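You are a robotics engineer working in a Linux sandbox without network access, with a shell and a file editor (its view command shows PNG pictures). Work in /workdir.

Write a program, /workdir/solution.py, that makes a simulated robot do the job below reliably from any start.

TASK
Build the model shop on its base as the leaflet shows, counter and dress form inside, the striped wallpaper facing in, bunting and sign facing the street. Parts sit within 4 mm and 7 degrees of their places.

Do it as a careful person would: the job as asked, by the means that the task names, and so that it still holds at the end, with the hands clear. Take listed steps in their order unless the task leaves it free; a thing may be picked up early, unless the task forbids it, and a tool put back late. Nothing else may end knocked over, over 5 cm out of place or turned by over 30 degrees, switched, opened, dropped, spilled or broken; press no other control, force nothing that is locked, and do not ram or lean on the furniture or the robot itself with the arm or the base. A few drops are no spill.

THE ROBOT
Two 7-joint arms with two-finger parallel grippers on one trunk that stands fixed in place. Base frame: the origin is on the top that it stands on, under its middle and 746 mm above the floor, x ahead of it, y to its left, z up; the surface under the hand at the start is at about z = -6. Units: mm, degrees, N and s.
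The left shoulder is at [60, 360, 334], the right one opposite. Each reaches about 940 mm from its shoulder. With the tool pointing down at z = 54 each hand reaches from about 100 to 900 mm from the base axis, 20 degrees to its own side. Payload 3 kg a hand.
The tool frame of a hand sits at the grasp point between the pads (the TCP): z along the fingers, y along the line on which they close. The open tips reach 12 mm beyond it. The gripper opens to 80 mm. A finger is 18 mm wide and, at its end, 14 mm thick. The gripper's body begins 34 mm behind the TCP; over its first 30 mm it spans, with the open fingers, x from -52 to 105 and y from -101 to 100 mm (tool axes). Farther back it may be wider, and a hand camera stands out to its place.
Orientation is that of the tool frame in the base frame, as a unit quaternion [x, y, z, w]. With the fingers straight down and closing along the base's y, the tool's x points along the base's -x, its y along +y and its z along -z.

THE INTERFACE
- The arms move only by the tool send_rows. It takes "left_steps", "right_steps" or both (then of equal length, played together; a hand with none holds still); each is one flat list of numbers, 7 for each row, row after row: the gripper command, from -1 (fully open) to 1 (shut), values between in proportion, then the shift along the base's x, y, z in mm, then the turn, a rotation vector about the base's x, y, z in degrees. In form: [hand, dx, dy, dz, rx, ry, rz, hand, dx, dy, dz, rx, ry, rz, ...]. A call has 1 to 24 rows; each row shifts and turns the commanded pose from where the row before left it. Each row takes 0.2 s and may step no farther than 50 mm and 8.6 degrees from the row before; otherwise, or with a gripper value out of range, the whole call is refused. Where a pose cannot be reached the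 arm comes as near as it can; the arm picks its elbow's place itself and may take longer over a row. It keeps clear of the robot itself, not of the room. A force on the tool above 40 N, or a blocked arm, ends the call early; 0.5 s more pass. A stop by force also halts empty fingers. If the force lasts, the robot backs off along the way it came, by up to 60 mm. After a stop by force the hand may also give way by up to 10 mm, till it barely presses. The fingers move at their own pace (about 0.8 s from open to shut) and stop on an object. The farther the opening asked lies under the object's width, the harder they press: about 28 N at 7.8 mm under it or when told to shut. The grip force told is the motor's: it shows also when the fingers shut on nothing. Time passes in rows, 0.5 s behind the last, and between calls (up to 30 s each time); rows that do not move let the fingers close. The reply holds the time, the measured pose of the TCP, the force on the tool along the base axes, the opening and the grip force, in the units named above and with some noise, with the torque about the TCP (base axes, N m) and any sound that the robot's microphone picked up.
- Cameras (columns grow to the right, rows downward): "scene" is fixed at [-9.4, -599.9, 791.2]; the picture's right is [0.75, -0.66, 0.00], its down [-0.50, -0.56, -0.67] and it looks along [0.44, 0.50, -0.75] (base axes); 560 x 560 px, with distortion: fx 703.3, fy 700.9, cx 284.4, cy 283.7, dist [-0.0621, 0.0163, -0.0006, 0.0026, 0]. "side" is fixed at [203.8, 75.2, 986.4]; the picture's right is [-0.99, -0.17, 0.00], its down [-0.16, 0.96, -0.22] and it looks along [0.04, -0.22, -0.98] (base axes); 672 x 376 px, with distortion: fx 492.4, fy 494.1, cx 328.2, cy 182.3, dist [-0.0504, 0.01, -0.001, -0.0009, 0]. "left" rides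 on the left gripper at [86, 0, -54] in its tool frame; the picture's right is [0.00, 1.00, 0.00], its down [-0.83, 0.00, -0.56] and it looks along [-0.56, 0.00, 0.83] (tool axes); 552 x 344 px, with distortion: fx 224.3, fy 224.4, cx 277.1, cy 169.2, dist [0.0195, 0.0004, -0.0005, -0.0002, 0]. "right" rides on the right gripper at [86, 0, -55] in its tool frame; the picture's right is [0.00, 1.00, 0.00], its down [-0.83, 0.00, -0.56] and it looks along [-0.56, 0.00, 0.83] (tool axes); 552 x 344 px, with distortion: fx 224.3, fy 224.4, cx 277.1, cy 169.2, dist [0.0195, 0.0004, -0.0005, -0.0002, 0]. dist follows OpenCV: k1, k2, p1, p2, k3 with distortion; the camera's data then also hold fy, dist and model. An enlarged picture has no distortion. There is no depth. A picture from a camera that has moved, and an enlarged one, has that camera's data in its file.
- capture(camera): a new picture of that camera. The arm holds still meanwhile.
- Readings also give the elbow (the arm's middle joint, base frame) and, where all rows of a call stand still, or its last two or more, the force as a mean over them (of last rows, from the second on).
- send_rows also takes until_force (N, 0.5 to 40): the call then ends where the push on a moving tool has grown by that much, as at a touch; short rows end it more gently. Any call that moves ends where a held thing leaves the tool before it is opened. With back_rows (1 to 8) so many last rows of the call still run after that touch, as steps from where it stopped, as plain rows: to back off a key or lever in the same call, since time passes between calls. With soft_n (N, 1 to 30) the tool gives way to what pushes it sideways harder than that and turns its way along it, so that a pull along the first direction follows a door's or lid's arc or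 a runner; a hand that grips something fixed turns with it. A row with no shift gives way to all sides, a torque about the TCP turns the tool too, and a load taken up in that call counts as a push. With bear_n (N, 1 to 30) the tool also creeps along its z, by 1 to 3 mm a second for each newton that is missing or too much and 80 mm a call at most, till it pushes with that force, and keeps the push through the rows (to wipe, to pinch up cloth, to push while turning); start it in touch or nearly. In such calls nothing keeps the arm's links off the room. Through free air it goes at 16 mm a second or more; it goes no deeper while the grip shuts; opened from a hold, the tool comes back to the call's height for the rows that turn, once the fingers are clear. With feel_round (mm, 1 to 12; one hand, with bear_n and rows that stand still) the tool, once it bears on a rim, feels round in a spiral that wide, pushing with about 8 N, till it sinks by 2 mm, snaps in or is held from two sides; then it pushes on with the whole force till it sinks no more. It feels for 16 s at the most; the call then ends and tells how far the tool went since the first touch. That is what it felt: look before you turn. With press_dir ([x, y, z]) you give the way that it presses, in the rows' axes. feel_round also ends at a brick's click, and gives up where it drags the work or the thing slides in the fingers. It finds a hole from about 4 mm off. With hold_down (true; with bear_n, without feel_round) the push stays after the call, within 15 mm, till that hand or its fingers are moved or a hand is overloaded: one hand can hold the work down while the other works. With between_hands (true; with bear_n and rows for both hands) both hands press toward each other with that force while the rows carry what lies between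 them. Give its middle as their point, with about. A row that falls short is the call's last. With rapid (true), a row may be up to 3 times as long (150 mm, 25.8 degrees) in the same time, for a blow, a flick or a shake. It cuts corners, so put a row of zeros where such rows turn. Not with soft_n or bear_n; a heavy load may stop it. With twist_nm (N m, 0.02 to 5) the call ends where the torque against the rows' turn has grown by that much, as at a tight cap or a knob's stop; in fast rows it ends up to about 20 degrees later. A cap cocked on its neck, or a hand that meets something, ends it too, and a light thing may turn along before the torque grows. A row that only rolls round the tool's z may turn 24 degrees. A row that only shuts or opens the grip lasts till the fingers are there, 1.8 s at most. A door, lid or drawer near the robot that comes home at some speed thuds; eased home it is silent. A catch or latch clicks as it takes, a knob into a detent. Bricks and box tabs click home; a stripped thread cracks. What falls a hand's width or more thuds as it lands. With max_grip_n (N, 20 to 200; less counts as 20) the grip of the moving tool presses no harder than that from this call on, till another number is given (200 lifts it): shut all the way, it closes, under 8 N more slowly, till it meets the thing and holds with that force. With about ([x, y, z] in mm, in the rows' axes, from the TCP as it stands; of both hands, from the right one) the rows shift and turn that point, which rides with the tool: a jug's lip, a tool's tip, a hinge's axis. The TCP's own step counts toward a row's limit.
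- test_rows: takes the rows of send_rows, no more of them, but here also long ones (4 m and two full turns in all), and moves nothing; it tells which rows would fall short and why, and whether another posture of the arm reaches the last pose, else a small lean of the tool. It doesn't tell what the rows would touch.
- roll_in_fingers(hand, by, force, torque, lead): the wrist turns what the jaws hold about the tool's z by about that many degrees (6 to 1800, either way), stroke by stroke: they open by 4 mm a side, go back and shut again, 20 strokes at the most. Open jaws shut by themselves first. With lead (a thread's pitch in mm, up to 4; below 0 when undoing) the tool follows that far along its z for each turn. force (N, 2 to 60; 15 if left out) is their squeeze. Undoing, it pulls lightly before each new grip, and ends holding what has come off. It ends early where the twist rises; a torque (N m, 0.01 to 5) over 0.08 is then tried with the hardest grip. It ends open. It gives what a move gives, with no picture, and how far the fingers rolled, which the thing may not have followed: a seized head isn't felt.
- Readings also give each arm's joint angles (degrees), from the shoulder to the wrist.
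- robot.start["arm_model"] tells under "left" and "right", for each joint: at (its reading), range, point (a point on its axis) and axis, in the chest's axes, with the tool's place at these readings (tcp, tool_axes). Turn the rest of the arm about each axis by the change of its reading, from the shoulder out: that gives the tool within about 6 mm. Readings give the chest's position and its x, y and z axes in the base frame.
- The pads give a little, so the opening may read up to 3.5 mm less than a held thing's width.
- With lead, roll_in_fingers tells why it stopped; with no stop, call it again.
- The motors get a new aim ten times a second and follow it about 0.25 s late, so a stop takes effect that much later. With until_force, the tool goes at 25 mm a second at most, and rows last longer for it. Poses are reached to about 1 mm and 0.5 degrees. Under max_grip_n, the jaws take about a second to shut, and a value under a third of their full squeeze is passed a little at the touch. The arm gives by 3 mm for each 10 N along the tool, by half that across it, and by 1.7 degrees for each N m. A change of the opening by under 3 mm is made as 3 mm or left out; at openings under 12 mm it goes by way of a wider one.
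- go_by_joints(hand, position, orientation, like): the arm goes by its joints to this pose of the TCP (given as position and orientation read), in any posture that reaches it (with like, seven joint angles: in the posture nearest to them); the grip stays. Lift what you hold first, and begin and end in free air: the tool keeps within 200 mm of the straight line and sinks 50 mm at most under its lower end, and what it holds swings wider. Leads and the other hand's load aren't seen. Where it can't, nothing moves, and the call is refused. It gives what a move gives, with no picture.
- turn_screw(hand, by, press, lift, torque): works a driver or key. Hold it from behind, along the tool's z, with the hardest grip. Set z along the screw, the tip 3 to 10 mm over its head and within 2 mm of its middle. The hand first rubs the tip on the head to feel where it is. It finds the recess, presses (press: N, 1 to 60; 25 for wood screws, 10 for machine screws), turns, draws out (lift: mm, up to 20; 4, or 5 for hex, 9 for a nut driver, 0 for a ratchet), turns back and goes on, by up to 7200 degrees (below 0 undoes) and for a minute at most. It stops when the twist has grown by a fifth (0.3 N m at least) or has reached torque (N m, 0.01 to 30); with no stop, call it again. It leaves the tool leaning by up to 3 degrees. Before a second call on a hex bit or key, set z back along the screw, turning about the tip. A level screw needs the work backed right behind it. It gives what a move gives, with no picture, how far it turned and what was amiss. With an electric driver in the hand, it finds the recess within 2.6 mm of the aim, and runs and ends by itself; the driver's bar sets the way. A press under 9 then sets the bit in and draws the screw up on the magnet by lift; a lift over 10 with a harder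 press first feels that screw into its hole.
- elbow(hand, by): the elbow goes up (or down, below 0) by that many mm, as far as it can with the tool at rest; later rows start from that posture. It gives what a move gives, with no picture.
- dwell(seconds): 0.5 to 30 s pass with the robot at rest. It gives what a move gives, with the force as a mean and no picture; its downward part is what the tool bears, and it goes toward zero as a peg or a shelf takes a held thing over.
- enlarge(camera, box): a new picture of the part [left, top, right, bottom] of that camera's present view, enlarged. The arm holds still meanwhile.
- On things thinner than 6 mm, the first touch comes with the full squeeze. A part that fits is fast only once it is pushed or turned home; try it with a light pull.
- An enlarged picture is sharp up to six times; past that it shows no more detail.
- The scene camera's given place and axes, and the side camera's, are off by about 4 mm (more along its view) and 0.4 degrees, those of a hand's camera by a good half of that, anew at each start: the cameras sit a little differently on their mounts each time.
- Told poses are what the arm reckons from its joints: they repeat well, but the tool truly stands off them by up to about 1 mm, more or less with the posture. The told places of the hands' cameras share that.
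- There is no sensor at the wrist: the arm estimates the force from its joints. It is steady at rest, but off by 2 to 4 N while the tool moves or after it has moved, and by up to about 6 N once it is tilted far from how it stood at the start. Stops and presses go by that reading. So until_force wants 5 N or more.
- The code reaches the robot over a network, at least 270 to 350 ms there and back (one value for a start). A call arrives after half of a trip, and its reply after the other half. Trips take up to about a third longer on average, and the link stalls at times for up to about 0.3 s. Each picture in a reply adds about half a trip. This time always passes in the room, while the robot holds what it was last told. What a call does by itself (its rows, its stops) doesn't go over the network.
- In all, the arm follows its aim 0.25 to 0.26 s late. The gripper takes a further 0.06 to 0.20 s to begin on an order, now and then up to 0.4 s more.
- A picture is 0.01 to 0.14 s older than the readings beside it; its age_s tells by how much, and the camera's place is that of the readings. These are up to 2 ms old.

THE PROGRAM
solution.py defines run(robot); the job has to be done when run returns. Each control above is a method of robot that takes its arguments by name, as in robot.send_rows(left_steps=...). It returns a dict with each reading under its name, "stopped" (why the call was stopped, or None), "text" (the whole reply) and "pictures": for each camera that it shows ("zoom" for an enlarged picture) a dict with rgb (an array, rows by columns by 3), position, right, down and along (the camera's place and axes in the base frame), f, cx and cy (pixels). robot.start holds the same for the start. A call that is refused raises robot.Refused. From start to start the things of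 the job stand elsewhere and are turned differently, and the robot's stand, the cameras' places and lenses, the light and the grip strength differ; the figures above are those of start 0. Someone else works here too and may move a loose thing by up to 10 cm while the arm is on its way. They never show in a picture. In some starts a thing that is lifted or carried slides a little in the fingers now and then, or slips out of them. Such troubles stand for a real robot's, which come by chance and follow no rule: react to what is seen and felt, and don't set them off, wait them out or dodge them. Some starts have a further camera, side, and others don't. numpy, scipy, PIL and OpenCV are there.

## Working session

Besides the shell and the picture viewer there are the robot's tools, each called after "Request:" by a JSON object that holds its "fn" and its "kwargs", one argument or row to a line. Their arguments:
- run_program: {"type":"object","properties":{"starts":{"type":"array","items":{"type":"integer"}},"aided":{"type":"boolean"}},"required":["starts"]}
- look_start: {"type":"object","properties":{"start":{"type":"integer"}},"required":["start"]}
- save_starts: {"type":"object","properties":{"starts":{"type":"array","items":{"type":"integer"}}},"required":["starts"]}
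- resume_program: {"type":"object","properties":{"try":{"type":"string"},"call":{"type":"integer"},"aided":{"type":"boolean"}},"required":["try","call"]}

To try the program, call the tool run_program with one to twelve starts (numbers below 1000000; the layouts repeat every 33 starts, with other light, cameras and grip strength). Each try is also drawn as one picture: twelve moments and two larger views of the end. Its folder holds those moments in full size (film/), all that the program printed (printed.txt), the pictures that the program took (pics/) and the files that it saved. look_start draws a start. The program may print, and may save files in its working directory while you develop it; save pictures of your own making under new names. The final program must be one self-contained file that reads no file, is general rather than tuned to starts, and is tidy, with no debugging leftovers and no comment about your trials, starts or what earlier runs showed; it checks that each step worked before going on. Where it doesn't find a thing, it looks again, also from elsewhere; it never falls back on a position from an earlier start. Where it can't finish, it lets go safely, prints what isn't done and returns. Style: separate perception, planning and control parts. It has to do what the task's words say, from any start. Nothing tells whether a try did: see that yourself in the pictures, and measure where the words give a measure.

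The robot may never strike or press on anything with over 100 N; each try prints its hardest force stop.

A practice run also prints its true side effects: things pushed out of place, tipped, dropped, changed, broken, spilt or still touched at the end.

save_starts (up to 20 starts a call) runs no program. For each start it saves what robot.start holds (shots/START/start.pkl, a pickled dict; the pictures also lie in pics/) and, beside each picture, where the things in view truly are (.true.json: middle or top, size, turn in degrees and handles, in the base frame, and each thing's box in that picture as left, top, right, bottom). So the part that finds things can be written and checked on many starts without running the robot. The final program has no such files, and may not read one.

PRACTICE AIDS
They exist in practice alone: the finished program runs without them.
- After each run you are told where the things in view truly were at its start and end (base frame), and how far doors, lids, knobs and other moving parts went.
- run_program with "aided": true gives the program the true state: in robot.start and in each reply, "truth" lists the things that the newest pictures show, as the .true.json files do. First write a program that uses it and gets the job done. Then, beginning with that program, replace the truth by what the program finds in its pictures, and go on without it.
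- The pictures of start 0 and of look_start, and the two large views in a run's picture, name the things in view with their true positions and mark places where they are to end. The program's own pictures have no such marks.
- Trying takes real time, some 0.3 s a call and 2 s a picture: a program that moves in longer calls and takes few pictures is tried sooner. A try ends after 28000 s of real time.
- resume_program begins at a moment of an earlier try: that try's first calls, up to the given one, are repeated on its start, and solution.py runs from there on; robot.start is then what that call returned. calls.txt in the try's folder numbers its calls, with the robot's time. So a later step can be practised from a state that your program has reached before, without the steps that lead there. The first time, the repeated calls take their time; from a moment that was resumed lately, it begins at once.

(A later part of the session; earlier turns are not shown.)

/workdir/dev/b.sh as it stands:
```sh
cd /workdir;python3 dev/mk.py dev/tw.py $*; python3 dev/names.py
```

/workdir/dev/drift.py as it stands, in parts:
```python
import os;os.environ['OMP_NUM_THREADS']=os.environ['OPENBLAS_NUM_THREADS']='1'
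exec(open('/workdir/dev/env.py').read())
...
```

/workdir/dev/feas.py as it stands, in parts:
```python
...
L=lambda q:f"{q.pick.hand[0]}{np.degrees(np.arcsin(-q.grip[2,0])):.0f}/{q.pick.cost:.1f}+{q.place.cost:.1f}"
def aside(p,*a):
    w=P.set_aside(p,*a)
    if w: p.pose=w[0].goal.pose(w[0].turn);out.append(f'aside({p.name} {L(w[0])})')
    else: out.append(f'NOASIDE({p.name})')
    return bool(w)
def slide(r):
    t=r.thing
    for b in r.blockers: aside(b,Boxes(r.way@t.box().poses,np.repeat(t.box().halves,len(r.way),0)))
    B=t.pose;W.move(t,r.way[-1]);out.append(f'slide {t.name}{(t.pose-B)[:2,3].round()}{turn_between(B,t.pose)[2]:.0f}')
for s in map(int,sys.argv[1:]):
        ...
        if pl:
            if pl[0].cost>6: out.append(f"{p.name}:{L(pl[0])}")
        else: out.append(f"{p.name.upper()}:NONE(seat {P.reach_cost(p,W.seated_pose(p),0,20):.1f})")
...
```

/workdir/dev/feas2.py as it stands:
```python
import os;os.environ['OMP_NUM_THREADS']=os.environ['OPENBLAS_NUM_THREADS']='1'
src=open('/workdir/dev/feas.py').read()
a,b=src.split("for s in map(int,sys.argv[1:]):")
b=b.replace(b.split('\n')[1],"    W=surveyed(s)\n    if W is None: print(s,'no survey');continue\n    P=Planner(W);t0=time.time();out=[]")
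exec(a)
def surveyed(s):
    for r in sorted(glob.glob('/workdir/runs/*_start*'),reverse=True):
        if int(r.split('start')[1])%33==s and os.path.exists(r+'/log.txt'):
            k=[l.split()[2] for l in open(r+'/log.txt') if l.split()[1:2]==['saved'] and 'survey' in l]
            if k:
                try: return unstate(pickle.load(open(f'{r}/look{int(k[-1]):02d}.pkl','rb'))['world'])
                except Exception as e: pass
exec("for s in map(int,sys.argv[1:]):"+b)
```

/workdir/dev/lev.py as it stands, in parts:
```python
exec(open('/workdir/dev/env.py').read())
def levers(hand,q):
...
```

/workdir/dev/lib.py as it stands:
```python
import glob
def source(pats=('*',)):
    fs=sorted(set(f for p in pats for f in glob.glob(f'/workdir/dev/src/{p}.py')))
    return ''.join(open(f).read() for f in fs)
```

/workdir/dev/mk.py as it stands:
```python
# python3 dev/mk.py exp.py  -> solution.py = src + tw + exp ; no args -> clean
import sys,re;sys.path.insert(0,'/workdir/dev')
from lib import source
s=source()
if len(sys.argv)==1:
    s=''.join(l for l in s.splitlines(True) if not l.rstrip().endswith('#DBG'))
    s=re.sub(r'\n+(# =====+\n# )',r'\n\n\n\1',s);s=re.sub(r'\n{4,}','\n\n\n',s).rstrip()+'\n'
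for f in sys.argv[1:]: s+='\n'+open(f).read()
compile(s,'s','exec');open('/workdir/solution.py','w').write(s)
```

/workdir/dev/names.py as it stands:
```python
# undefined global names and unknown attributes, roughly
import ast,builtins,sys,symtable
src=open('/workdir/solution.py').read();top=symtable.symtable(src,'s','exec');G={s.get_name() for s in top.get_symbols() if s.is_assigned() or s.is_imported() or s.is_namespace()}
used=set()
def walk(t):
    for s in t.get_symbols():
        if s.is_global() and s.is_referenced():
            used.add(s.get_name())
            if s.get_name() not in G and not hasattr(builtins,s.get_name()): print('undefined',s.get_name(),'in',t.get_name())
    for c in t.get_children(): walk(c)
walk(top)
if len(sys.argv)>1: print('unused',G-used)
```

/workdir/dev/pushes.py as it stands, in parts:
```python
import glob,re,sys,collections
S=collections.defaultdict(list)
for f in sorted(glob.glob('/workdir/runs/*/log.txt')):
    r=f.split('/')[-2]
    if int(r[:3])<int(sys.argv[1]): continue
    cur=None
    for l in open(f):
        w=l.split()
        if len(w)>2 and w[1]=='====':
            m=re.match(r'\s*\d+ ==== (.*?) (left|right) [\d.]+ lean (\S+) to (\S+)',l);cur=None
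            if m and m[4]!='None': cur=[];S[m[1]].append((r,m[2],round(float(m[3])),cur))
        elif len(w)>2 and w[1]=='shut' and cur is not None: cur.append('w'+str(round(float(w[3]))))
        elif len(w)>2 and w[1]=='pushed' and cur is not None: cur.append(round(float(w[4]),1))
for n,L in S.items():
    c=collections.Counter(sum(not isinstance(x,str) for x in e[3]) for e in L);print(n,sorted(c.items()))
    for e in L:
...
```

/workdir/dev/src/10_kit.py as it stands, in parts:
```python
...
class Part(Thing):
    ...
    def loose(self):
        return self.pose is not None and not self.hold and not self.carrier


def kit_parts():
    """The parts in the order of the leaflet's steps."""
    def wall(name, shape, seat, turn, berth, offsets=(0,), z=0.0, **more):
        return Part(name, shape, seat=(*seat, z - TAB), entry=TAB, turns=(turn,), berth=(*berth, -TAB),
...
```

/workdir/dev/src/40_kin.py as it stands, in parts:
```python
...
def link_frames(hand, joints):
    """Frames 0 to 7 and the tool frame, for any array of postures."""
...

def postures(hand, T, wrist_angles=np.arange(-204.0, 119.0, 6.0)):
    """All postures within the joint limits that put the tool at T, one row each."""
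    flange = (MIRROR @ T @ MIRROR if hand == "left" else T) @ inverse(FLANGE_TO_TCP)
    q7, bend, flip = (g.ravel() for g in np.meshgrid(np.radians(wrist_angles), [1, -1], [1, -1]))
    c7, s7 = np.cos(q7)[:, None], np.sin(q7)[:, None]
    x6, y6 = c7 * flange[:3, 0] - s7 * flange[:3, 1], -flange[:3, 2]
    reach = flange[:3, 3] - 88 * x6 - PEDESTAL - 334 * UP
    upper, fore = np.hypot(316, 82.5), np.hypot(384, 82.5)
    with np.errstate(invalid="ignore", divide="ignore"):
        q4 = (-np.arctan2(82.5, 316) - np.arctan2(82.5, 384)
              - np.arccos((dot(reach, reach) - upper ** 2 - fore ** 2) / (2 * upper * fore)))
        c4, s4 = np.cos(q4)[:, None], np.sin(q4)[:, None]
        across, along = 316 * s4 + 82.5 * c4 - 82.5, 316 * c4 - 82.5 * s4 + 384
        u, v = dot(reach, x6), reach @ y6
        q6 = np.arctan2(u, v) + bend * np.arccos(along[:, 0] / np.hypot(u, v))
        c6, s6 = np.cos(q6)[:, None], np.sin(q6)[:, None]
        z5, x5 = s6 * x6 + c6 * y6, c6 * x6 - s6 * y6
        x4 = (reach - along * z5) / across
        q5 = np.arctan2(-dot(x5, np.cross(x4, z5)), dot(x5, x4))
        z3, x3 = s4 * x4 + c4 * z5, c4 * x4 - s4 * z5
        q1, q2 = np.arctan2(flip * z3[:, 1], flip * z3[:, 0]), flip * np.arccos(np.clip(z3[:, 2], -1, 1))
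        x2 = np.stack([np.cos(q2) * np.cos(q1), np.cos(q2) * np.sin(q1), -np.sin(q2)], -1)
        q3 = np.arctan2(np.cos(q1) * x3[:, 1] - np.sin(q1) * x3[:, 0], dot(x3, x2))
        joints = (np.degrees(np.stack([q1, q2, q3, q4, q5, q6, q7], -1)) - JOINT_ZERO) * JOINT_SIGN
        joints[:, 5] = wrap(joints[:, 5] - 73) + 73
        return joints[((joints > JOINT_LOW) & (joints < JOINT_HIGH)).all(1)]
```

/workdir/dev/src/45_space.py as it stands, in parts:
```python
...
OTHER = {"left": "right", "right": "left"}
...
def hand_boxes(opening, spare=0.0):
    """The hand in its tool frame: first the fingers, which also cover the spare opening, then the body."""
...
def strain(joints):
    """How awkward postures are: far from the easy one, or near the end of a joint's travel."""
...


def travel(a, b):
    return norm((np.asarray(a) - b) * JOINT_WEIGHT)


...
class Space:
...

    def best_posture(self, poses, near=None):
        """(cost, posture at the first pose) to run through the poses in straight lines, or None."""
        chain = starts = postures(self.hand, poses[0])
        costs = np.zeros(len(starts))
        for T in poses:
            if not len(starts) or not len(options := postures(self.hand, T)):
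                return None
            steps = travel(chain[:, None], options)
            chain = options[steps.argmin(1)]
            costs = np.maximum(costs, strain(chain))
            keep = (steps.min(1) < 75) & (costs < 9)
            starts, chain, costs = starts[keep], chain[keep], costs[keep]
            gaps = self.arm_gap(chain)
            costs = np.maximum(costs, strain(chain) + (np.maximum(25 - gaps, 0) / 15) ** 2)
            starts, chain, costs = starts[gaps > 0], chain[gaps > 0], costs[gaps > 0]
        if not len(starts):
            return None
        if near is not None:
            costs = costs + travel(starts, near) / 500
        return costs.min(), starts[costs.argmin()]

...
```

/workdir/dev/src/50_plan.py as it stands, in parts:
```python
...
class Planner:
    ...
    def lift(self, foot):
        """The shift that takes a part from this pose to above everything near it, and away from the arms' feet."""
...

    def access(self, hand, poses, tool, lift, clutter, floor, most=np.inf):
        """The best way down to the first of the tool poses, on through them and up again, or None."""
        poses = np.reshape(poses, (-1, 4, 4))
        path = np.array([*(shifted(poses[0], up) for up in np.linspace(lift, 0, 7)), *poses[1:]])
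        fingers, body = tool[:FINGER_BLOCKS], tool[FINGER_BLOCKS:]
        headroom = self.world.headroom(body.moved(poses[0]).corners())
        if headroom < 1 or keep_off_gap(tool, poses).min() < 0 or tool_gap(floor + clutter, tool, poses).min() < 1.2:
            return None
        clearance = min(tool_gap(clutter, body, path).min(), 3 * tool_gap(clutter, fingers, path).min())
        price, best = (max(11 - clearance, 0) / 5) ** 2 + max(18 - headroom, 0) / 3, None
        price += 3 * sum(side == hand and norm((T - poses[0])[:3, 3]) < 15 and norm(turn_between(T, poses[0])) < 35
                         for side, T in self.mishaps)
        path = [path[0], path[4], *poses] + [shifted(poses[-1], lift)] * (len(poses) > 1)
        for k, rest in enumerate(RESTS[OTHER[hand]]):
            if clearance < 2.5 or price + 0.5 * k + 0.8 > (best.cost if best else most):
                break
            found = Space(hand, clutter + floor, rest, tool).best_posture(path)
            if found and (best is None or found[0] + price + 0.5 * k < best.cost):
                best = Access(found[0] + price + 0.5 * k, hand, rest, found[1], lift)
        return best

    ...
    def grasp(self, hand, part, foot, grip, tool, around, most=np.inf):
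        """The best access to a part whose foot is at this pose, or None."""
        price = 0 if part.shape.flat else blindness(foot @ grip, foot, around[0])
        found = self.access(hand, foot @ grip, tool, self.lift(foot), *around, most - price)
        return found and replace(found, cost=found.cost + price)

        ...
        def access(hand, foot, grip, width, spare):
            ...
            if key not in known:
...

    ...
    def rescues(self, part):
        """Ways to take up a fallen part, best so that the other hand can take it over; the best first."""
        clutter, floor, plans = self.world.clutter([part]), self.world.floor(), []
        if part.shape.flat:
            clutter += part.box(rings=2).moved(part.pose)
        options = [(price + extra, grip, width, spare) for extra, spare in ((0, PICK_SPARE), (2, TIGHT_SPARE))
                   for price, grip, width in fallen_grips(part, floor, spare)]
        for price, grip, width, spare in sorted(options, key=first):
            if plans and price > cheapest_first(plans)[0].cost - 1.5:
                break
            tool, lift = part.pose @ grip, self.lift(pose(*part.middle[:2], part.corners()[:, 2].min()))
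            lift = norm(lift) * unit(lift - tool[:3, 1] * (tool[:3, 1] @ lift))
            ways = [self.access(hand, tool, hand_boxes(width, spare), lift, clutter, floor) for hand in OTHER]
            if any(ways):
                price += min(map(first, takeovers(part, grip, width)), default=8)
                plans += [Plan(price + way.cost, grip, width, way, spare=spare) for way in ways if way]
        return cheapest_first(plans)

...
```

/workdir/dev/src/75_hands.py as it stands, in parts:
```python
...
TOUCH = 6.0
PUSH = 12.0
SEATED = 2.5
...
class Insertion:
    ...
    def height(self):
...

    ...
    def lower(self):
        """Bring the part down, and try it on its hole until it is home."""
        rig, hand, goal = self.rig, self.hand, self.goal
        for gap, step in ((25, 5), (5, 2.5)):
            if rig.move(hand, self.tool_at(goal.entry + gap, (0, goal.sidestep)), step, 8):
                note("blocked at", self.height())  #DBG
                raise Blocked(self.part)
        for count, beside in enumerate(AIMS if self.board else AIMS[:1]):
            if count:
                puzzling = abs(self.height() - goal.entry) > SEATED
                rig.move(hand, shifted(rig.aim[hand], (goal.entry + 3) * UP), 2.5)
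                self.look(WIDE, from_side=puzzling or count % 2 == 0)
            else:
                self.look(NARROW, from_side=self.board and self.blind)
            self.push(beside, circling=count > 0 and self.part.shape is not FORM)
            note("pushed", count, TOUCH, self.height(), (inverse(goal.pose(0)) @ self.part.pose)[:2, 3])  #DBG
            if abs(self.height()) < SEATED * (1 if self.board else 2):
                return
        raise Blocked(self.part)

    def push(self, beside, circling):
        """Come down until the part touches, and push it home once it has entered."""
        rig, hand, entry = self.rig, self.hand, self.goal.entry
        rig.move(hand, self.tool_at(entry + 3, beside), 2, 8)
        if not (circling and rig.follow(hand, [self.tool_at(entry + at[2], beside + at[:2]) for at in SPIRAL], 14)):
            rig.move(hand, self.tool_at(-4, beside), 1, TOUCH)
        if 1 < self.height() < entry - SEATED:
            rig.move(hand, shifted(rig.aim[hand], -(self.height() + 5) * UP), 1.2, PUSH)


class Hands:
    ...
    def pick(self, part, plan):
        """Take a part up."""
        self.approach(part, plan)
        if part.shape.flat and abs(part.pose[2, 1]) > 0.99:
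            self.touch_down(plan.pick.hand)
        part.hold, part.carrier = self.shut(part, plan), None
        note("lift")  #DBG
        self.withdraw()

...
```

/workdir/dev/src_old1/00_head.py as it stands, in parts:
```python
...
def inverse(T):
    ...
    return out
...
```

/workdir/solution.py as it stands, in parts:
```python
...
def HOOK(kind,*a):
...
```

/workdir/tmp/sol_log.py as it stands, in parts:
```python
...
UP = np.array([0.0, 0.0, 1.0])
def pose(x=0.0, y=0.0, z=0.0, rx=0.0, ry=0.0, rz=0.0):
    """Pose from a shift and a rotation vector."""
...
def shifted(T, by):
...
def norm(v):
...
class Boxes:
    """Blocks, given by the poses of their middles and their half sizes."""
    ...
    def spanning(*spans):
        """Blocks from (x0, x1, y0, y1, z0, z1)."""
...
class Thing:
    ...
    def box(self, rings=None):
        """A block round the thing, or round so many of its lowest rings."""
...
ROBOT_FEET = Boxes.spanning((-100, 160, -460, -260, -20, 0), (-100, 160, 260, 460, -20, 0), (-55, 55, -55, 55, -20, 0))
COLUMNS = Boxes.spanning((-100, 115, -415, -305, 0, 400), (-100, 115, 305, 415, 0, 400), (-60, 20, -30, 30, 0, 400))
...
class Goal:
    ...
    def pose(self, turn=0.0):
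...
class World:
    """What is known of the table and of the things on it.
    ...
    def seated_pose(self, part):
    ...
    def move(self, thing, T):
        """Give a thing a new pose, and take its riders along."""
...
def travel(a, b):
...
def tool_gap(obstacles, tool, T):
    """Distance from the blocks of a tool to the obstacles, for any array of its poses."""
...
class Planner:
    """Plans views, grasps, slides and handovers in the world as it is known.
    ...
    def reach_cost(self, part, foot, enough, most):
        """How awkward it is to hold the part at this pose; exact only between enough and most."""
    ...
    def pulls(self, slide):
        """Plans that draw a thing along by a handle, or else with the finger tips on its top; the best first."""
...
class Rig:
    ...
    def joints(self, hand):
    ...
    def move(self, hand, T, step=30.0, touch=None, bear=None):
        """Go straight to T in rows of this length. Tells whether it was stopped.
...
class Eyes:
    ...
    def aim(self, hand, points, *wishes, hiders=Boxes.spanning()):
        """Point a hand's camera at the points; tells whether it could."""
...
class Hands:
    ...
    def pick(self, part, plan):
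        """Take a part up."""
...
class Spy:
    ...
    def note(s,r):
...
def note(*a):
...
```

```bash
cd /workdir && python3 - <<'E'
def sub(p,a,b,n=1):
    s=open(p).read();assert s.count(a)>=1,(p,a);assert n!=1 or s.count(a)==1,(p,a);open(p,'w').write(s.replace(a,b))
sub('dev/src/40_kin.py','def postures(hand','''def leverage(joints):
    """How long the joints' levers are against a push from below; the shorter, the harder the hand meets things."""
    frames = link_frames("right", joints)
    return norm(np.cross(frames[..., 1:8, :3, 2], frames[..., 8:, :3, 3] - frames[..., 1:8, :3, 3])[..., 2])


def postures(hand''')
s=open('dev/feas.py').read()
s=s.replace("def aside(p,*a):","""def LV(a,T=None):
    q=a.above
    for P_ in (shifted(a.target,a.lift/3),a.target)+(() if T is None else tuple(T)):
        Q=postures(a.hand,P_);q=Q[travel(Q,q).argmin()];yield round(float(leverage(q)))
def aside(p,*a):""")
s=s.replace("            if pl[0].cost>6:","            u,v=list(LV(pl[0].pick))[-1],list(LV(pl[0].place))[-1]\n            if min(u,v)<280: out.append(f'<{p.name} {u} {v}>')\n            if pl[0].cost>6:")
s=s.replace("    B=t.pose;W.move","    q=P.pulls(replace(r,blockers=[]))\n    if q: out.append('pull '+q[0].pick.hand[0]+str(min(list(LV(q[0].pick,r.way@inverse(r.way[0])@q[0].pick.target))[1:])))\n    B=t.pose;W.move")
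open('dev/feas.py','w').write(s)
E
(timeout 570 python3 dev/feas2.py $(seq 0 2 32) > tmp/f0.txt & timeout 570 python3 dev/feas2.py $(seq 1 2 32) > tmp/f1.txt; wait); sort -n tmp/f0.txt tmp/f1.txt > tmp/f_before.txt; python3 - <<'E'
import re
for l in open('/workdir/tmp/f_before.txt'): print(l.split()[0],*re.findall(r'<[a-z ]+ \d+ \d+>|pull \w+|\S*NO\S*',l))
E
```

```text
0
1 <counter 345 201> pull l713 <dress form 213 233> <chimney 125 339> <left pot 250 269> <middle pot 197 251>
2 pull l543
3 pull l600
4
5 <counter 197 217> pull l505 <left wall 261 620> <gate 262 657> <chimney 254 260> <sign 554 259>
6 pull l831 <dress form 145 346> <left pot 140 389> <middle pot 316 261>
7 pull r388
8 pull l633 NOASIDE(roof) pull r418 <chimney 331 246>
9 pull l824 <middle pot 303 270>
10 <counter 274 250> <roof 427 192> <middle pot 397 251>
11 <roof 189 303> <left pot 327 247>
12 pull r387 <dress form 255 301> <middle pot 231 327>
13 pull l585
14 <counter 197 326> pull l788
15
16 pull l732
17 pull l872 <dress form 139 308> <roof 530 271> <middle pot 337 241>
18 <stand 561 255> <middle pot 295 278>
19 <counter 466 181> pull r224 <stand 246 276> <left wall 259 405> <middle pot 184 353>
20 <left wall 185 553> <sign 595 261>
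21 pull l592
22 pull l582 NOASIDE(roof) pull r489
23 pull l634
24 <dress form 232 383> <roof 461 279>
25 <sign 274 528>
26 pull l502
27 pull l647
28 <counter 364 230> pull l769 <middle pot 320 274>
29
30 pull r409
31 pull l663 <lamp 274 599>
32 <left wall 274 656> <gate 245 608>
```

```bash
cd /workdir && cat > dev/sub.py <<'E'
def sub(p,a,b,n=1):
    p='/workdir/dev/src/'+p;s=open(p).read();assert s.count(a)==n,(p,a,s.count(a));open(p,'w').write(s.replace(a,b))
E
python3 - <<'E'
exec(open('/workdir/dev/sub.py').read())
sub('45_space.py','def travel(a, b):','''def harshness(joints):
    """The price of pressing down in postures; it bars those in which a millimetre too far would be a blow."""
    return (np.maximum(300 - leverage(joints), 0) / 25) ** 2


def travel(a, b):''')
sub('45_space.py','''    def best_posture(self, poses, near=None):
        """(cost, posture at the first pose) to run through the poses in straight lines, or None."""
        chain = starts = postures(self.hand, poses[0])
        costs = np.zeros(len(starts))
''','''    def best_posture(self, poses, near=None, pressing=0.0):
        """(cost, posture at the first pose) to run through the poses in straight lines, or None.

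        pressing: how likely the hand is to press on something at the lowest of them.
        """
        chain = starts = postures(self.hand, poses[0])
        costs, lowest = np.zeros(len(starts)), min(T[2, 3] for T in poses)
''')
sub('45_space.py','''            costs = np.maximum(costs, strain(chain))
''','''            costs = np.maximum(costs, strain(chain) + (T[2, 3] < lowest + 1 and pressing * harshness(chain)))
''')
sub('50_plan.py','''    def access(self, hand, poses, tool, lift, clutter, floor, most=np.inf):''','''    def access(self, hand, poses, tool, lift, clutter, floor, most=np.inf, pressing=True):''')
sub('50_plan.py','''rest, tool).best_posture(path)''','''rest, tool).best_posture(path, pressing=max(pressing, 0.04))''')
sub('50_plan.py','''self.lift(foot), *around, most - price)''','''self.lift(foot), *around, most - price, foot is not part.pose)''')
sub('50_plan.py','''            ways = [self.access(hand, tool, hand_boxes(width, spare), lift, clutter, floor) for hand in OTHER]
''','''            ways = [self.access(hand, tool, hand_boxes(width, spare), lift, clutter, floor, pressing=part.lies_flat)
                    for hand in OTHER]
''')
sub('10_kit.py','''        return self.pose is not None and not self.hold and not self.carrier
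''','''        return self.pose is not None and not self.hold and not self.carrier

    @property
    def lies_flat(self):
        return self.shape.flat and abs(self.pose[2, 1]) > 0.99
''')
sub('75_hands.py','if part.shape.flat and abs(part.pose[2, 1]) > 0.99:','if part.lies_flat:')
E
(timeout 570 python3 dev/feas2.py $(seq 0 2 32) > tmp/f0.txt & timeout 570 python3 dev/feas2.py $(seq 1 2 32) > tmp/f1.txt; wait); sort -n tmp/f0.txt tmp/f1.txt | sed 's/  */ /g'
```

```text
0 8s [0.6]
1 20s aside(counter r-12/0.9+0.2) [40.0] pull l761 slide base[100. 25.]-75 ->1.4 7s <dress form 213 334> <chimney 125 347> chimney:r-22/4.6+0.8 <left pot 250 315> <middle pot 219 333> middle pot:r-40/2.3+2.0
2 12s [11.1] pull l543 slide base[25. 75.]-90 ->1.5 4s
3 16s aside(counter r-58/5.1+2.4) [4.1] pull l600 slide base[-25. 50.]-105 ->1.0 5s
4 11s [1.5]
5 25s aside(counter r-22/2.1+0.1) [36.8] pull l505 slide base[75. 25.]105 ->1.6 10s <left wall 261 620> <gate 262 657> <sign 536 268> sign:r-12/0.4+4.8
6 21s [20.3] pull l831 slide base[50. 0.]-60 ->1.8 7s <dress form 145 346> aside(left pot r-40/3.9+2.2) <middle pot 270 327> middle pot:r-40/1.9+2.5
7 16s [5.2] pull r388 slide base[25. 25.]15 ->1.6 8s left pot:l40/2.2+1.3 middle pot:l30/2.2+2.0
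8 43s [8.3] pull l633 slide base[ 0. 50.]-120 ->1.5 8s NOASIDE(roof) pull r418 slide roof[-27. -22.]0 middle pot:l30/4.1+1.9
9 11s aside(counter r-50/2.8+1.9) [4.3] pull l824 slide base[25. 25.]-60 ->0.7 4s <middle pot 303 270> middle pot:r30/0.8+3.9
10 15s <counter 274 262> counter:r30/0.9+4.3 [3.4] roof:l22/4.4+1.9 aside(chimney r-58/2.7+2.7) left pot:r-22/0.8+4.7 aside(middle pot r0/0.8+0.3) <middle pot 418 251> middle pot:r30/0.9+6.7
11 6s [3.1] <roof 212 423> roof:r-12/3.1+1.3 <left pot 275 335> left pot:r40/0.5+2.2 middle pot:l30/2.0+2.5
12 18s [5.3] pull r387 slide base[25. 0.]-105 ->1.3 11s <dress form 255 301> left pot:l-12/0.8+6.8 middle pot:r30/2.0+2.4
13 9s [4.0] pull l585 slide base[0. 0.]-120 ->0.9 4s roof:l30/2.5+2.7
14 22s <counter 197 326> [7.1] aside(roof r12/0.6+0.4) pull l788 slide base[50. 0.]-90 ->1.7 14s hem aside(middle pot r-50/1.9+1.9) aside(chimney r-30/4.5+1.9) left pot:l30/5.4+0.8
15 5s [1.9]
16 16s aside(counter r-30/4.3+2.0) [45.2] pull l732 slide base[100. 50.]90 ->1.3 6s
17 26s [34.3] aside(roof r0/0.5+0.5) pull l872 slide base[ 75. 100.]-60 ->1.8 13s hem aside(left pot l30/1.4+0.4) <dress form 193 308> middle pot:r-40/2.0+1.9
18 11s [1.3] <stand 232 435>
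19 23s [37.9] aside(roof r0/0.7+0.2) pull l896 slide base[75. 75.]-90 ->2.0 9s aside(stand r30/5.7+0.4) <left wall 259 405> <middle pot 209 353> middle pot:r-40/2.5+2.0
20 12s [3.1] <left wall 185 553> left wall:l-12/3.7+1.7 aside(middle pot l22/1.6+0.4)
21 15s [3.8] pull l592 slide base[-50. 25.]-90 ->1.1 6s aside(left pot l-12/2.2+0.6)
22 45s [4.0] pull l582 slide base[ 0. 75.]-90 ->1.1 7s NOASIDE(roof) pull r489 slide roof[-14. -32.]0
23 10s [6.4] pull l634 slide base[ 0. 25.]-30 ->0.4 3s
24 13s [2.9] <dress form 232 383> roof:r-22/1.9+4.0 aside(chimney r-40/5.8+1.9) aside(left pot r40/10.3+0.5) <left pot 263 571>
25 8s [1.7] <sign 274 528>
26 15s [27.4] pull l502 slide base[ 0. 25.]-120 ->1.2 5s hem aside(middle pot r-58/4.7+1.9)
27 15s [4.0] aside(roof r0/0.6+0.5) pull l647 slide base[ 50. -25.]-75 ->0.9 8s hem aside(chimney l12/2.4+0.3)
28 25s aside(counter r0/0.6+0.5) <counter 165 837> counter:l12/7.1+3.3 [42.8] aside(dress form l0/0.6+0.4) aside(roof l-22/1.4+0.6) pull l769 slide base[ 25. 125.]0 ->1.4 14s <roof 256 707> aside(chimney r-50/3.0+1.8) <middle pot 320 274> middle pot:r30/0.5+3.6
29 12s [2.8] hem aside(roof l0/0.6+0.5) middle pot:l30/2.2+2.1
30 19s [4.2] pull r409 slide base[ 0. 25.]90 ->1.5 11s
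31 16s [5.0] aside(roof r0/0.5+0.2) pull l663 slide base[50. 25.]-60 ->1.2 8s <lamp 274 599>
32 8s [1.3] <left wall 274 656> <gate 245 608> aside(middle pot l0/1.6+0.4)
```

```bash
cd /workdir && cat > dev/seatmap.py <<'E'
import os;os.environ['OMP_NUM_THREADS']=os.environ['OPENBLAS_NUM_THREADS']='1'
exec(open('/workdir/dev/env.py').read())
if sys.argv[1]=='old': harshness=lambda q:0*q[...,0]
W=World();W.table=-6;W.backdrop=Boxes.spanning((700,800,-1500,1500,0,300));P=Planner(W);c=W.things['counter'];W.rack.pose=pose(400,300,8)
for y in range(-120,-561,-40):
    row=[]
    for x in range(120,361,40):
        cs=[]
        for yaw in (0,30,60,90,120,150):
            F=pose(x,y,8,rz=yaw);W.base.pose=F@pose(30,-26)
            if tool_gap(COLUMNS+ROBOT_FEET,W.base.box(),W.base.pose)<0: W.base.pose=F@pose(rz=180)@pose(30,-26)
            if tool_gap(COLUMNS+ROBOT_FEET,W.base.box(),W.base.pose)>0: cs.append(P.reach_cost(c,W.seated_pose(c),3,30))
        row.append(f'{max(cs):4.0f}' if cs else '   .')
    print(y,*row,flush=True)
E
(python3 dev/seatmap.py old > tmp/s0.txt & python3 dev/seatmap.py new > tmp/s1.txt; wait); paste tmp/s0.txt tmp/s1.txt
```

```text
-120    3    2    1    1    2    2    2	-120    3    2    1    1    2    2    2
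-160    3    1    1    1    2    2    2	-160    3    1    1    1    2    2    2
-200    3    2    2    1    2    3    2	-200    3    2    2    1    2    3    2
-240    .    .    3    3    2    1    3	-240    .    .    3    3    2    1    3
-280    .    .    2    3    1    2    2	-280    .    .    2    3    1    2    2
-320    .    .    3    3    2    2    1	-320    .    .    3    3    2    2    1
-360    .    .    4    3    2    3    2	-360    .    .    4    3    2    3    3
-400    .    .    7    6    3    3    3	-400    .    .    7    7    3    3    3
-440    .    .    8    5    4    3    3	-440    .    .   10    9    6    3    3
-480    .    .    7    5    3    3    2	-480    .    .   11    9    4    3    2
-520    7    6    5    4    3    3    1	-520   11   10    9    6    3    3    1
-560    5    4    3    3    3    2    1	-560    9    9    7    3    3    2    1
```

```bash
cd /workdir && python3 - <<'E'
exec(open('/workdir/dev/sub.py').read())
sub('75_hands.py','''        """Come down until the part touches, and push it home once it has entered."""''','''        """Come down until the part touches, and go on for as long as it sinks; firmly once it has entered."""''')
sub('75_hands.py','''        if 1 < self.height() < entry - SEATED:
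            rig.move(hand, shifted(rig.aim[hand], -(self.height() + 5) * UP), 1.2, PUSH)
''','''        before = np.inf
        while 1 < (height := self.height()) < before - 0.8:
            note("  goon", height)  #DBG
            rig.move(hand, shifted(rig.aim[hand], -(height + 5) * UP), 1, PUSH if height < entry - SEATED else TOUCH)
            before = height
''')
sub('75_hands.py','''(inverse(goal.pose(0)) @ self.part.pose)[:2, 3])  #DBG''','''(inverse(goal.pose(0)) @ self.part.pose)[:2, 3], "lever", round(leverage(rig.joints(hand))))  #DBG''')
E
bash dev/b.sh
```

```text
(no output)
```

Request:
{"fn": "run_program", "kwargs": {
  "starts": [137,151,142,166,193],
  "aided": true
}}

```text
start 137: the program ran to its end; ended at 1122 s after 675 calls; force stops 0; side effects: none; picture: runs/060_start137/film.png
truly, at the start (base frame, mm): shop base middle [162.0, -187.0, 1.0], turned -33.0 degrees; shop counter middle [283.0, -472.0, 10.0], turned 9.0 degrees; dress form stand middle [365.0, -284.0, 15.0], turned 15.0 degrees; dress form middle [267.0, -363.0, 10.0], turned -152.0 degrees; long shop wall middle [323.0, 19.0, 37.0], turned -124.0 degrees; short shop wall middle [241.0, 126.0, 37.0], turned -124.0 degrees; short shop wall middle [228.0, 31.0, 37.0], turned -124.0 degrees; gate panel middle [273.0, 98.0, 37.0], turned -124.0 degrees; window panel middle [288.0, 43.0, 37.0], turned -124.0 degrees; shop roof middle [364.0, -155.0, 3.0], turned -97.0 degrees; shop sign middle [200.0, 143.0, 15.0], turned -124.0 degrees; chimney middle [311.0, -393.0, 10.0], turned -81.0 degrees; rose pot middle [451.0, -198.0, 9.0], turned 103.0 degrees; rose pot middle [430.0, -56.0, 9.0], turned 30.0 degrees; street lamp middle [157.0,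 79.0, 40.0], turned -124.0 degrees; shop leaflet middle [579.0, -205.0, 123.0], turned -91.0 degrees
truly, at the end (base frame, mm): shop base middle [238.0, -164.0, 1.0], turned 70.0 degrees; dress form stand middle [229.0, -133.0, 20.0], turned 42.0 degrees; long shop wall middle [196.0, -149.0, 37.0], turned 70.0 degrees; short shop wall middle [194.0, -222.0, 37.0], turned -20.0 degrees; short shop wall middle [242.0, -92.0, 37.0], turned 160.0 degrees; gate panel middle [225.0, -208.0, 37.0], turned 70.0 degrees; window panel middle [250.0, -140.0, 37.0], turned 70.0 degrees; shop roof middle [218.0, -159.0, 78.0], turned 69.0 degrees; shop sign middle [228.0, -175.0, 94.0], turned 70.0 degrees; chimney middle [227.0, -106.0, 94.0], turned 160.0 degrees; rose pot middle [244.0, -246.0, 14.0], turned -67.0 degrees; rose pot middle [264.0, -192.0, 14.0], turned -121.0 degrees; street lamp middle [297.0, -107.0, 40.0], turned -126.0 degrees; book back board middle [294.0, -757.0, 18.0], turned -90.0 degrees; spacer strip middle [149.0, -713.0, 6.0], turned 0.0 degrees; spacer strip middle [149.0, -756.0, 6.0], turned 0.0 degrees
BAD [] 0

start 151: the program ran to its end; ended at 1268 s after 760 calls; force stops 0; side effects: none; picture: runs/060_start151/film.png
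truly, at the start (base frame, mm): shop base middle [286.0, -427.0, 4.0], turned -97.0 degrees; shop counter middle [442.0, -527.0, 13.0], turned 58.0 degrees; dress form stand middle [157.0, -490.0, 19.0], turned -179.0 degrees; dress form middle [250.0, -581.0, 13.0], turned 39.0 degrees; long shop wall middle [348.0, -198.0, 41.0], turned -106.0 degrees; short shop wall middle [232.0, -120.0, 41.0], turned -106.0 degrees; short shop wall middle [250.0, -217.0, 41.0], turned -106.0 degrees; gate panel middle [273.0, -136.0, 41.0], turned -106.0 degrees; window panel middle [305.0, -186.0, 41.0], turned -106.0 degrees; shop roof middle [412.0, -402.0, 6.0], turned -98.0 degrees; shop sign middle [186.0, -117.0, 19.0], turned -106.0 degrees; chimney middle [487.0, -511.0, 13.0], turned 132.0 degrees; rose pot middle [152.0, -540.0, 12.0], turned 54.0 degrees; rose pot middle [485.0, -186.0, 12.0], turned 104.0 degrees; street lamp middle [165.0, -193.0, 44.0], turned -106.0 degrees; shop leaflet middle [627.0, -420.0, 127.0], turned -90.0 degrees
truly, at the end (base frame, mm): shop base middle [361.0, -352.0, 4.0], turned -168.0 degrees; shop counter middle [395.0, -371.0, 18.0], turned 11.0 degrees; dress form stand middle [338.0, -377.0, 24.0], turned 171.0 degrees; dress form middle [338.0, -377.0, 47.0], turned 108.0 degrees; long shop wall middle [370.0, -397.0, 41.0], turned -168.0 degrees; short shop wall middle [436.0, -358.0, 41.0], turned 102.0 degrees; short shop wall middle [294.0, -388.0, 41.0], turned -78.0 degrees; gate panel middle [406.0, -339.0, 41.0], turned -168.0 degrees; window panel middle [333.0, -355.0, 41.0], turned -168.0 degrees; shop roof middle [365.0, -373.0, 84.0], turned -168.0 degrees; shop sign middle [373.0, -355.0, 100.0], turned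 -168.0 degrees; chimney middle [314.0, -394.0, 100.0], turned 12.0 degrees; rose pot middle [428.0, -301.0, 17.0], turned -29.0 degrees; rose pot middle [371.0, -313.0, 17.0], turned 89.0 degrees; street lamp middle [277.0, -331.0, 44.0], turned -33.0 degrees; book page middle [205.0, -746.0, 10.0], turned -90.0 degrees
BAD [] 0

start 142: the program ran to its end; ended at 1117 s after 669 calls; force stops 0; side effects: none; picture: runs/060_start142/film.png
truly, at the start (base frame, mm): shop base middle [272.0, -303.0, 1.0], turned 161.0 degrees; shop counter middle [303.0, -466.0, 9.0], turned -18.0 degrees; dress form stand middle [330.0, 13.0, 15.0], turned -123.0 degrees; dress form middle [538.0, -286.0, 10.0], turned -114.0 degrees; long shop wall middle [437.0, -97.0, 37.0], turned -90.0 degrees; short shop wall middle [308.0, -54.0, 37.0], turned -90.0 degrees; short shop wall middle [351.0, -140.0, 37.0], turned -90.0 degrees; gate panel middle [351.0, -59.0, 37.0], turned -90.0 degrees; window panel middle [394.0, -97.0, 37.0], turned -90.0 degrees; shop roof middle [440.0, -420.0, 3.0], turned -82.0 degrees; shop sign middle [265.0, -64.0, 15.0], turned -90.0 degrees; rose pot middle [362.0, -549.0, 9.0], turned 20.0 degrees; rose pot middle [231.0, -566.0, 9.0], turned 157.0 degrees; street lamp middle [265.0, -140.0, 40.0], turned -90.0 degrees; book page middle [438.0, -698.0, 7.0], turned -88.0 degrees; book cover middle [343.0, -701.0, 8.0], turned -88.0 degrees
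truly, at the end (base frame, mm): shop base middle [272.0, -303.0, 1.0], turned 161.0 degrees; shop counter middle [291.0, -336.0, 14.0], turned -19.0 degrees; dress form stand middle [241.0, -312.0, 20.0], turned -137.0 degrees; dress form middle [241.0, -312.0, 43.0], turned 139.0 degrees; long shop wall middle [258.0, -345.0, 37.0], turned 161.0 degrees; short shop wall middle [331.0, -345.0, 37.0], turned 71.0 degrees; short shop wall middle [200.0, -300.0, 37.0], turned -109.0 degrees; gate panel middle [316.0, -315.0, 37.0], turned 161.0 degrees; window panel middle [248.0, -291.0, 37.0], turned 161.0 degrees; shop roof middle [265.0, -323.0, 78.0], turned 161.0 degrees; shop sign middle [281.0, -312.0, 94.0], turned 161.0 degrees; chimney middle [213.0, -315.0, 94.0], turned 161.0 degrees; rose pot middle [300.0, -276.0, 13.0], turned 18.0 degrees; rose pot middle [354.0, -295.0, 13.0], turned -87.0 degrees; street lamp middle [213.0, -244.0, 40.0], turned -20.0 degrees; book page middle [248.0, -703.0, 7.0], turned -88.0 degrees
BAD [] 0

start 166: the program ran to its end; ended at 1149 s after 693 calls; force stops 0; side effects: none; picture: runs/060_start166/film.png
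truly, at the start (base frame, mm): shop base middle [267.0, -363.0, 3.0], turned -80.0 degrees; shop counter middle [275.0, -586.0, 11.0], turned -174.0 degrees; dress form stand middle [530.0, -143.0, 17.0], turned 101.0 degrees; dress form middle [58.0, -593.0, 12.0], turned 22.0 degrees; long shop wall middle [325.0, -159.0, 39.0], turned -109.0 degrees; short shop wall middle [218.0, -78.0, 39.0], turned -109.0 degrees; short shop wall middle [231.0, -172.0, 39.0], turned -109.0 degrees; gate panel middle [256.0, -96.0, 39.0], turned -109.0 degrees; window panel middle [285.0, -146.0, 39.0], turned -109.0 degrees; shop roof middle [444.0, -457.0, 5.0], turned -106.0 degrees; shop sign middle [175.0, -74.0, 17.0], turned -109.0 degrees; chimney middle [62.0, -540.0, 12.0], turned 158.0 degrees; rose pot middle [242.0, -524.0, 11.0], turned -89.0 degrees; rose pot middle [185.0, -532.0, 11.0], turned -172.0 degrees; street lamp middle [151.0, -145.0, 42.0], turned -109.0 degrees; book page middle [160.0, -752.0, 10.0], turned -93.0 degrees
truly, at the end (base frame, mm): shop base middle [364.0, -336.0, 3.0], turned -154.0 degrees; shop counter middle [401.0, -345.0, 16.0], turned -154.0 degrees; dress form stand middle [349.0, -364.0, 22.0], turned 134.0 degrees; dress form middle [350.0, -364.0, 45.0], turned 141.0 degrees; long shop wall middle [384.0, -376.0, 39.0], turned -154.0 degrees; short shop wall middle [435.0, -324.0, 39.0], turned 116.0 degrees; short shop wall middle [311.0, -385.0, 39.0], turned -64.0 degrees; gate panel middle [403.0, -313.0, 39.0], turned -154.0 degrees; window panel middle [339.0, -345.0, 39.0], turned -154.0 degrees; shop roof middle [373.0, -355.0, 79.0], turned -154.0 degrees; shop sign middle [376.0, -336.0, 95.0], turned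 -154.0 degrees; chimney middle [330.0, -386.0, 95.0], turned -64.0 degrees; rose pot middle [415.0, -273.0, 16.0], turned 67.0 degrees; rose pot middle [365.0, -298.0, 16.0], turned -16.0 degrees; street lamp middle [283.0, -336.0, 42.0], turned -19.0 degrees; book cover middle [245.0, -757.0, 11.0], turned -93.0 degrees
BAD [] 0

start 193: the program ran to its end; ended at 1325 s after 787 calls; force stops 0; side effects: none; picture: runs/060_start193/film.png
truly, at the start (base frame, mm): shop base middle [239.0, -374.0, 1.0], turned 173.0 degrees; shop counter middle [460.0, -564.0, 10.0], turned 145.0 degrees; dress form stand middle [112.0, -154.0, 16.0], turned 155.0 degrees; dress form middle [250.0, -269.0, 10.0], turned -25.0 degrees; long shop wall middle [478.0, -133.0, 39.0], turned -114.0 degrees; short shop wall middle [371.0, -36.0, 39.0], turned -114.0 degrees; short shop wall middle [375.0, -138.0, 39.0], turned -114.0 degrees; gate panel middle [410.0, -59.0, 39.0], turned -114.0 degrees; window panel middle [436.0, -115.0, 39.0], turned -114.0 degrees; shop roof middle [367.0, -267.0, 3.0], turned -7.0 degrees; shop sign middle [325.0, -27.0, 16.0], turned -114.0 degrees; chimney middle [94.0, -501.0, 10.0], turned 174.0 degrees; rose pot middle [329.0, -514.0, 9.0], turned -120.0 degrees; rose pot middle [374.0, -336.0, 9.0], turned 131.0 degrees; street lamp middle [292.0, -101.0, 42.0], turned -114.0 degrees; shop leaflet middle [641.0, -353.0, 123.0], turned -100.0 degrees
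truly, at the end (base frame, mm): shop base middle [263.0, -224.0, 1.0], turned 159.0 degrees; shop counter middle [282.0, -259.0, 15.0], turned -21.0 degrees; dress form stand middle [229.0, -233.0, 21.0], turned 117.0 degrees; dress form middle [229.0, -233.0, 46.0], turned 11.0 degrees; long shop wall middle [246.0, -269.0, 39.0], turned 159.0 degrees; short shop wall middle [324.0, -271.0, 39.0], turned 69.0 degrees; short shop wall middle [185.0, -219.0, 39.0], turned -111.0 degrees; gate panel middle [310.0, -239.0, 39.0], turned 159.0 degrees; window panel middle [237.0, -211.0, 39.0], turned 159.0 degrees; shop roof middle [255.0, -244.0, 83.0], turned 159.0 degrees; shop sign middle [272.0, -233.0, 100.0], turned 159.0 degrees; chimney middle [198.0, -234.0, 100.0], turned -21.0 degrees; rose pot middle [293.0, -196.0, 14.0], turned -47.0 degrees; rose pot middle [350.0, -217.0, 14.0], turned -113.0 degrees; street lamp middle [202.0, -160.0, 42.0], turned -21.0 degrees; book cover middle [262.0, -711.0, 7.0], turned -95.0 degrees
BAD [] 0
```

```bash
cd /workdir; python3 dev/pushes.py 60 2; for f in runs/060*/log.txt; do grep -o "lever [0-9]*" $f | sort -k2 -n | head -3 | tr '\n' ' '; echo; done; python3 dev/lg.py '060_*' | cut -c1-200; python3 - <<'E'
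import glob
a=b=0
for f in glob.glob('/workdir/runs/060*/log.txt'):
    g=[]
    for l in open(f):
        w=l.split()
        if w[1:2]==['goon']: g.append(float(w[2]))
        if w[1:2]==['pushed']:
            if g and g[0]>6: a+=1;b+=float(w[4])<2.5
            g=[]
print(a,b)
E
```

```text
counter [(1, 2), (2, 3)]
stand [(1, 5)]
dress form [(1, 5)]
long wall [(1, 4), (2, 1)]
left wall [(1, 4), (2, 1)]
right wall [(1, 4), (2, 1)]
window [(1, 4), (2, 1)]
gate [(1, 5)]
roof [(1, 5)]
chimney [(1, 5)]
sign [(1, 5)]
lamp [(1, 5)]
left pot [(0, 1), (1, 2), (2, 3)]
middle pot [(1, 3), (2, 2)]
lever 271 lever 380 lever 385 
lever 240 lever 277 lever 281 
lever 289 lever 294 lever 303 
lever 277 lever 279 lever 335 
lever 266 lever 289 lever 303 
# 060_start137
584 right wall left 1.4 L0.0: ^603 <goon 7.20> p7 p-0
643 window left 2.6 L0.0: ^658 <goon 6.84> p-0
690 gate left 2.3 L0.0: ^710 p0 c:gate0.50
865 sign right 6.5 L-12 to roof: ^888 REF S <goon 7.79> p1
920 lamp right 1.5 L0.0: ^939 <goon 1.73> p2
967 left pot left 4.2 L30.0: ^989 S <goon 7.31> p-0
1021 middle pot left 5.1 L30.0: ^1038 <goon 7.57> p8 p-0
# 060_start142
 CAL (2,-4,0 t0) c3 E:left 1.00 t0
648 chimney right 12 L-58 to None: ^672 <NOVIEW 2> p-0
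712 chimney right 17.6 L-50 to roof: ^725 <goon 7.99> p0
824 lamp left 1.6 L12.0: ^841 <goon 1.01> p1
874 left pot right 6.6 L-22.0: ^895 <goon 7.64> p7 p-1
1021 middle pot right 9 L30.0: ^1039 <goon 7.36> p7 p-0
# 060_start151
 CAL (2,-7,3 t0) c3 E:left 0.96 t1
161 counter right 3.8 L-12.0: ^201 <goon 8.75> p8 <goon 1.03> p1
372 stand right 8.7 L30.0: ^396 REF <goon 7.95> p0
479 long wall right 1.6 L-12.0: ^497 <goon 7.90> p8 p-0
791 chimney right 4.2 L22 to roof: ^809 <goon 1.07> p1
940 left pot right 7.9 L-40.0: ^961 DROP967 <left pot LOST> w7 c8 E:left 0.99 t83
1014 rescue left pot right 3.4 18.5 [ 0. 10. -3.]: ^1039
1043 handover left pot left 8.9: S S
1124 left pot left 3.3 L30.0: ^1142 <goon 7.35> p7 p-0
# 060_start166
 CAL (3,-5,2 t0) c3 E:left 1.02 t0 S:stan 0.65/0.38 c4 E:stan 0.93 t0
271 counter left 1.7 L12.0: ^293 <goon 8.05> p8 p0
467 dress form right 3.9 L-22 to stand: [036_dre 0.82/260 (0,-1,-3 t0)] ^490 p1
563 left wall right 1.5 L-12.0: ^578 <goon 7.70> p8 p0
820 chimney right 6.8 L-22 to roof: ^839 <goon 8.11> p1
918 lamp left 2.5 L0.0: ^936 <goon 1.01> p1
971 left pot right 5.7 L30.0: ^996 <goon 8.52> p9 p0
1041 middle pot right 7.9 L-40.0: ^1059 S [162_mid 0.90/86 (2,-0,-3 t0)] S p-0
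# 060_start193
264 counter left 11.3 L12.0: ^289 REF <goon 8.43> p8 p0
762 right wall left 1.6 L0.0: ^781 <goon 8.47> p-0
811 window left 1.7 L0.0: ^828 <goon 8.28> p8 p0
978 chimney right 10.4 L-50 to None: ^997 <NOVIEW 2> p0
1091 sign left 1.4 L0 to roof: ^1106 <goon 7.83> p-0
1133 lamp left 0.7 L0.0: ^1148 <goon 9.43> <goon 1.53> p1
1180 left pot right 4.4 L30.0: ^1203 <goon 7.76> p0
1236 middle pot right 5.1 L30.0: ^1254 <goon 3.97> <goon 1.67> p2
22 10
```

```bash
cd /workdir && python3 dev/mk.py && grep -n '.\{121,\}' solution.py; python3 dev/names.py; grep -c "DBG\|note(\|HOOK\|truth" solution.py; wc -l solution.py; cp solution.py tmp/clean61.py
```

```text
0
2766 solution.py
```

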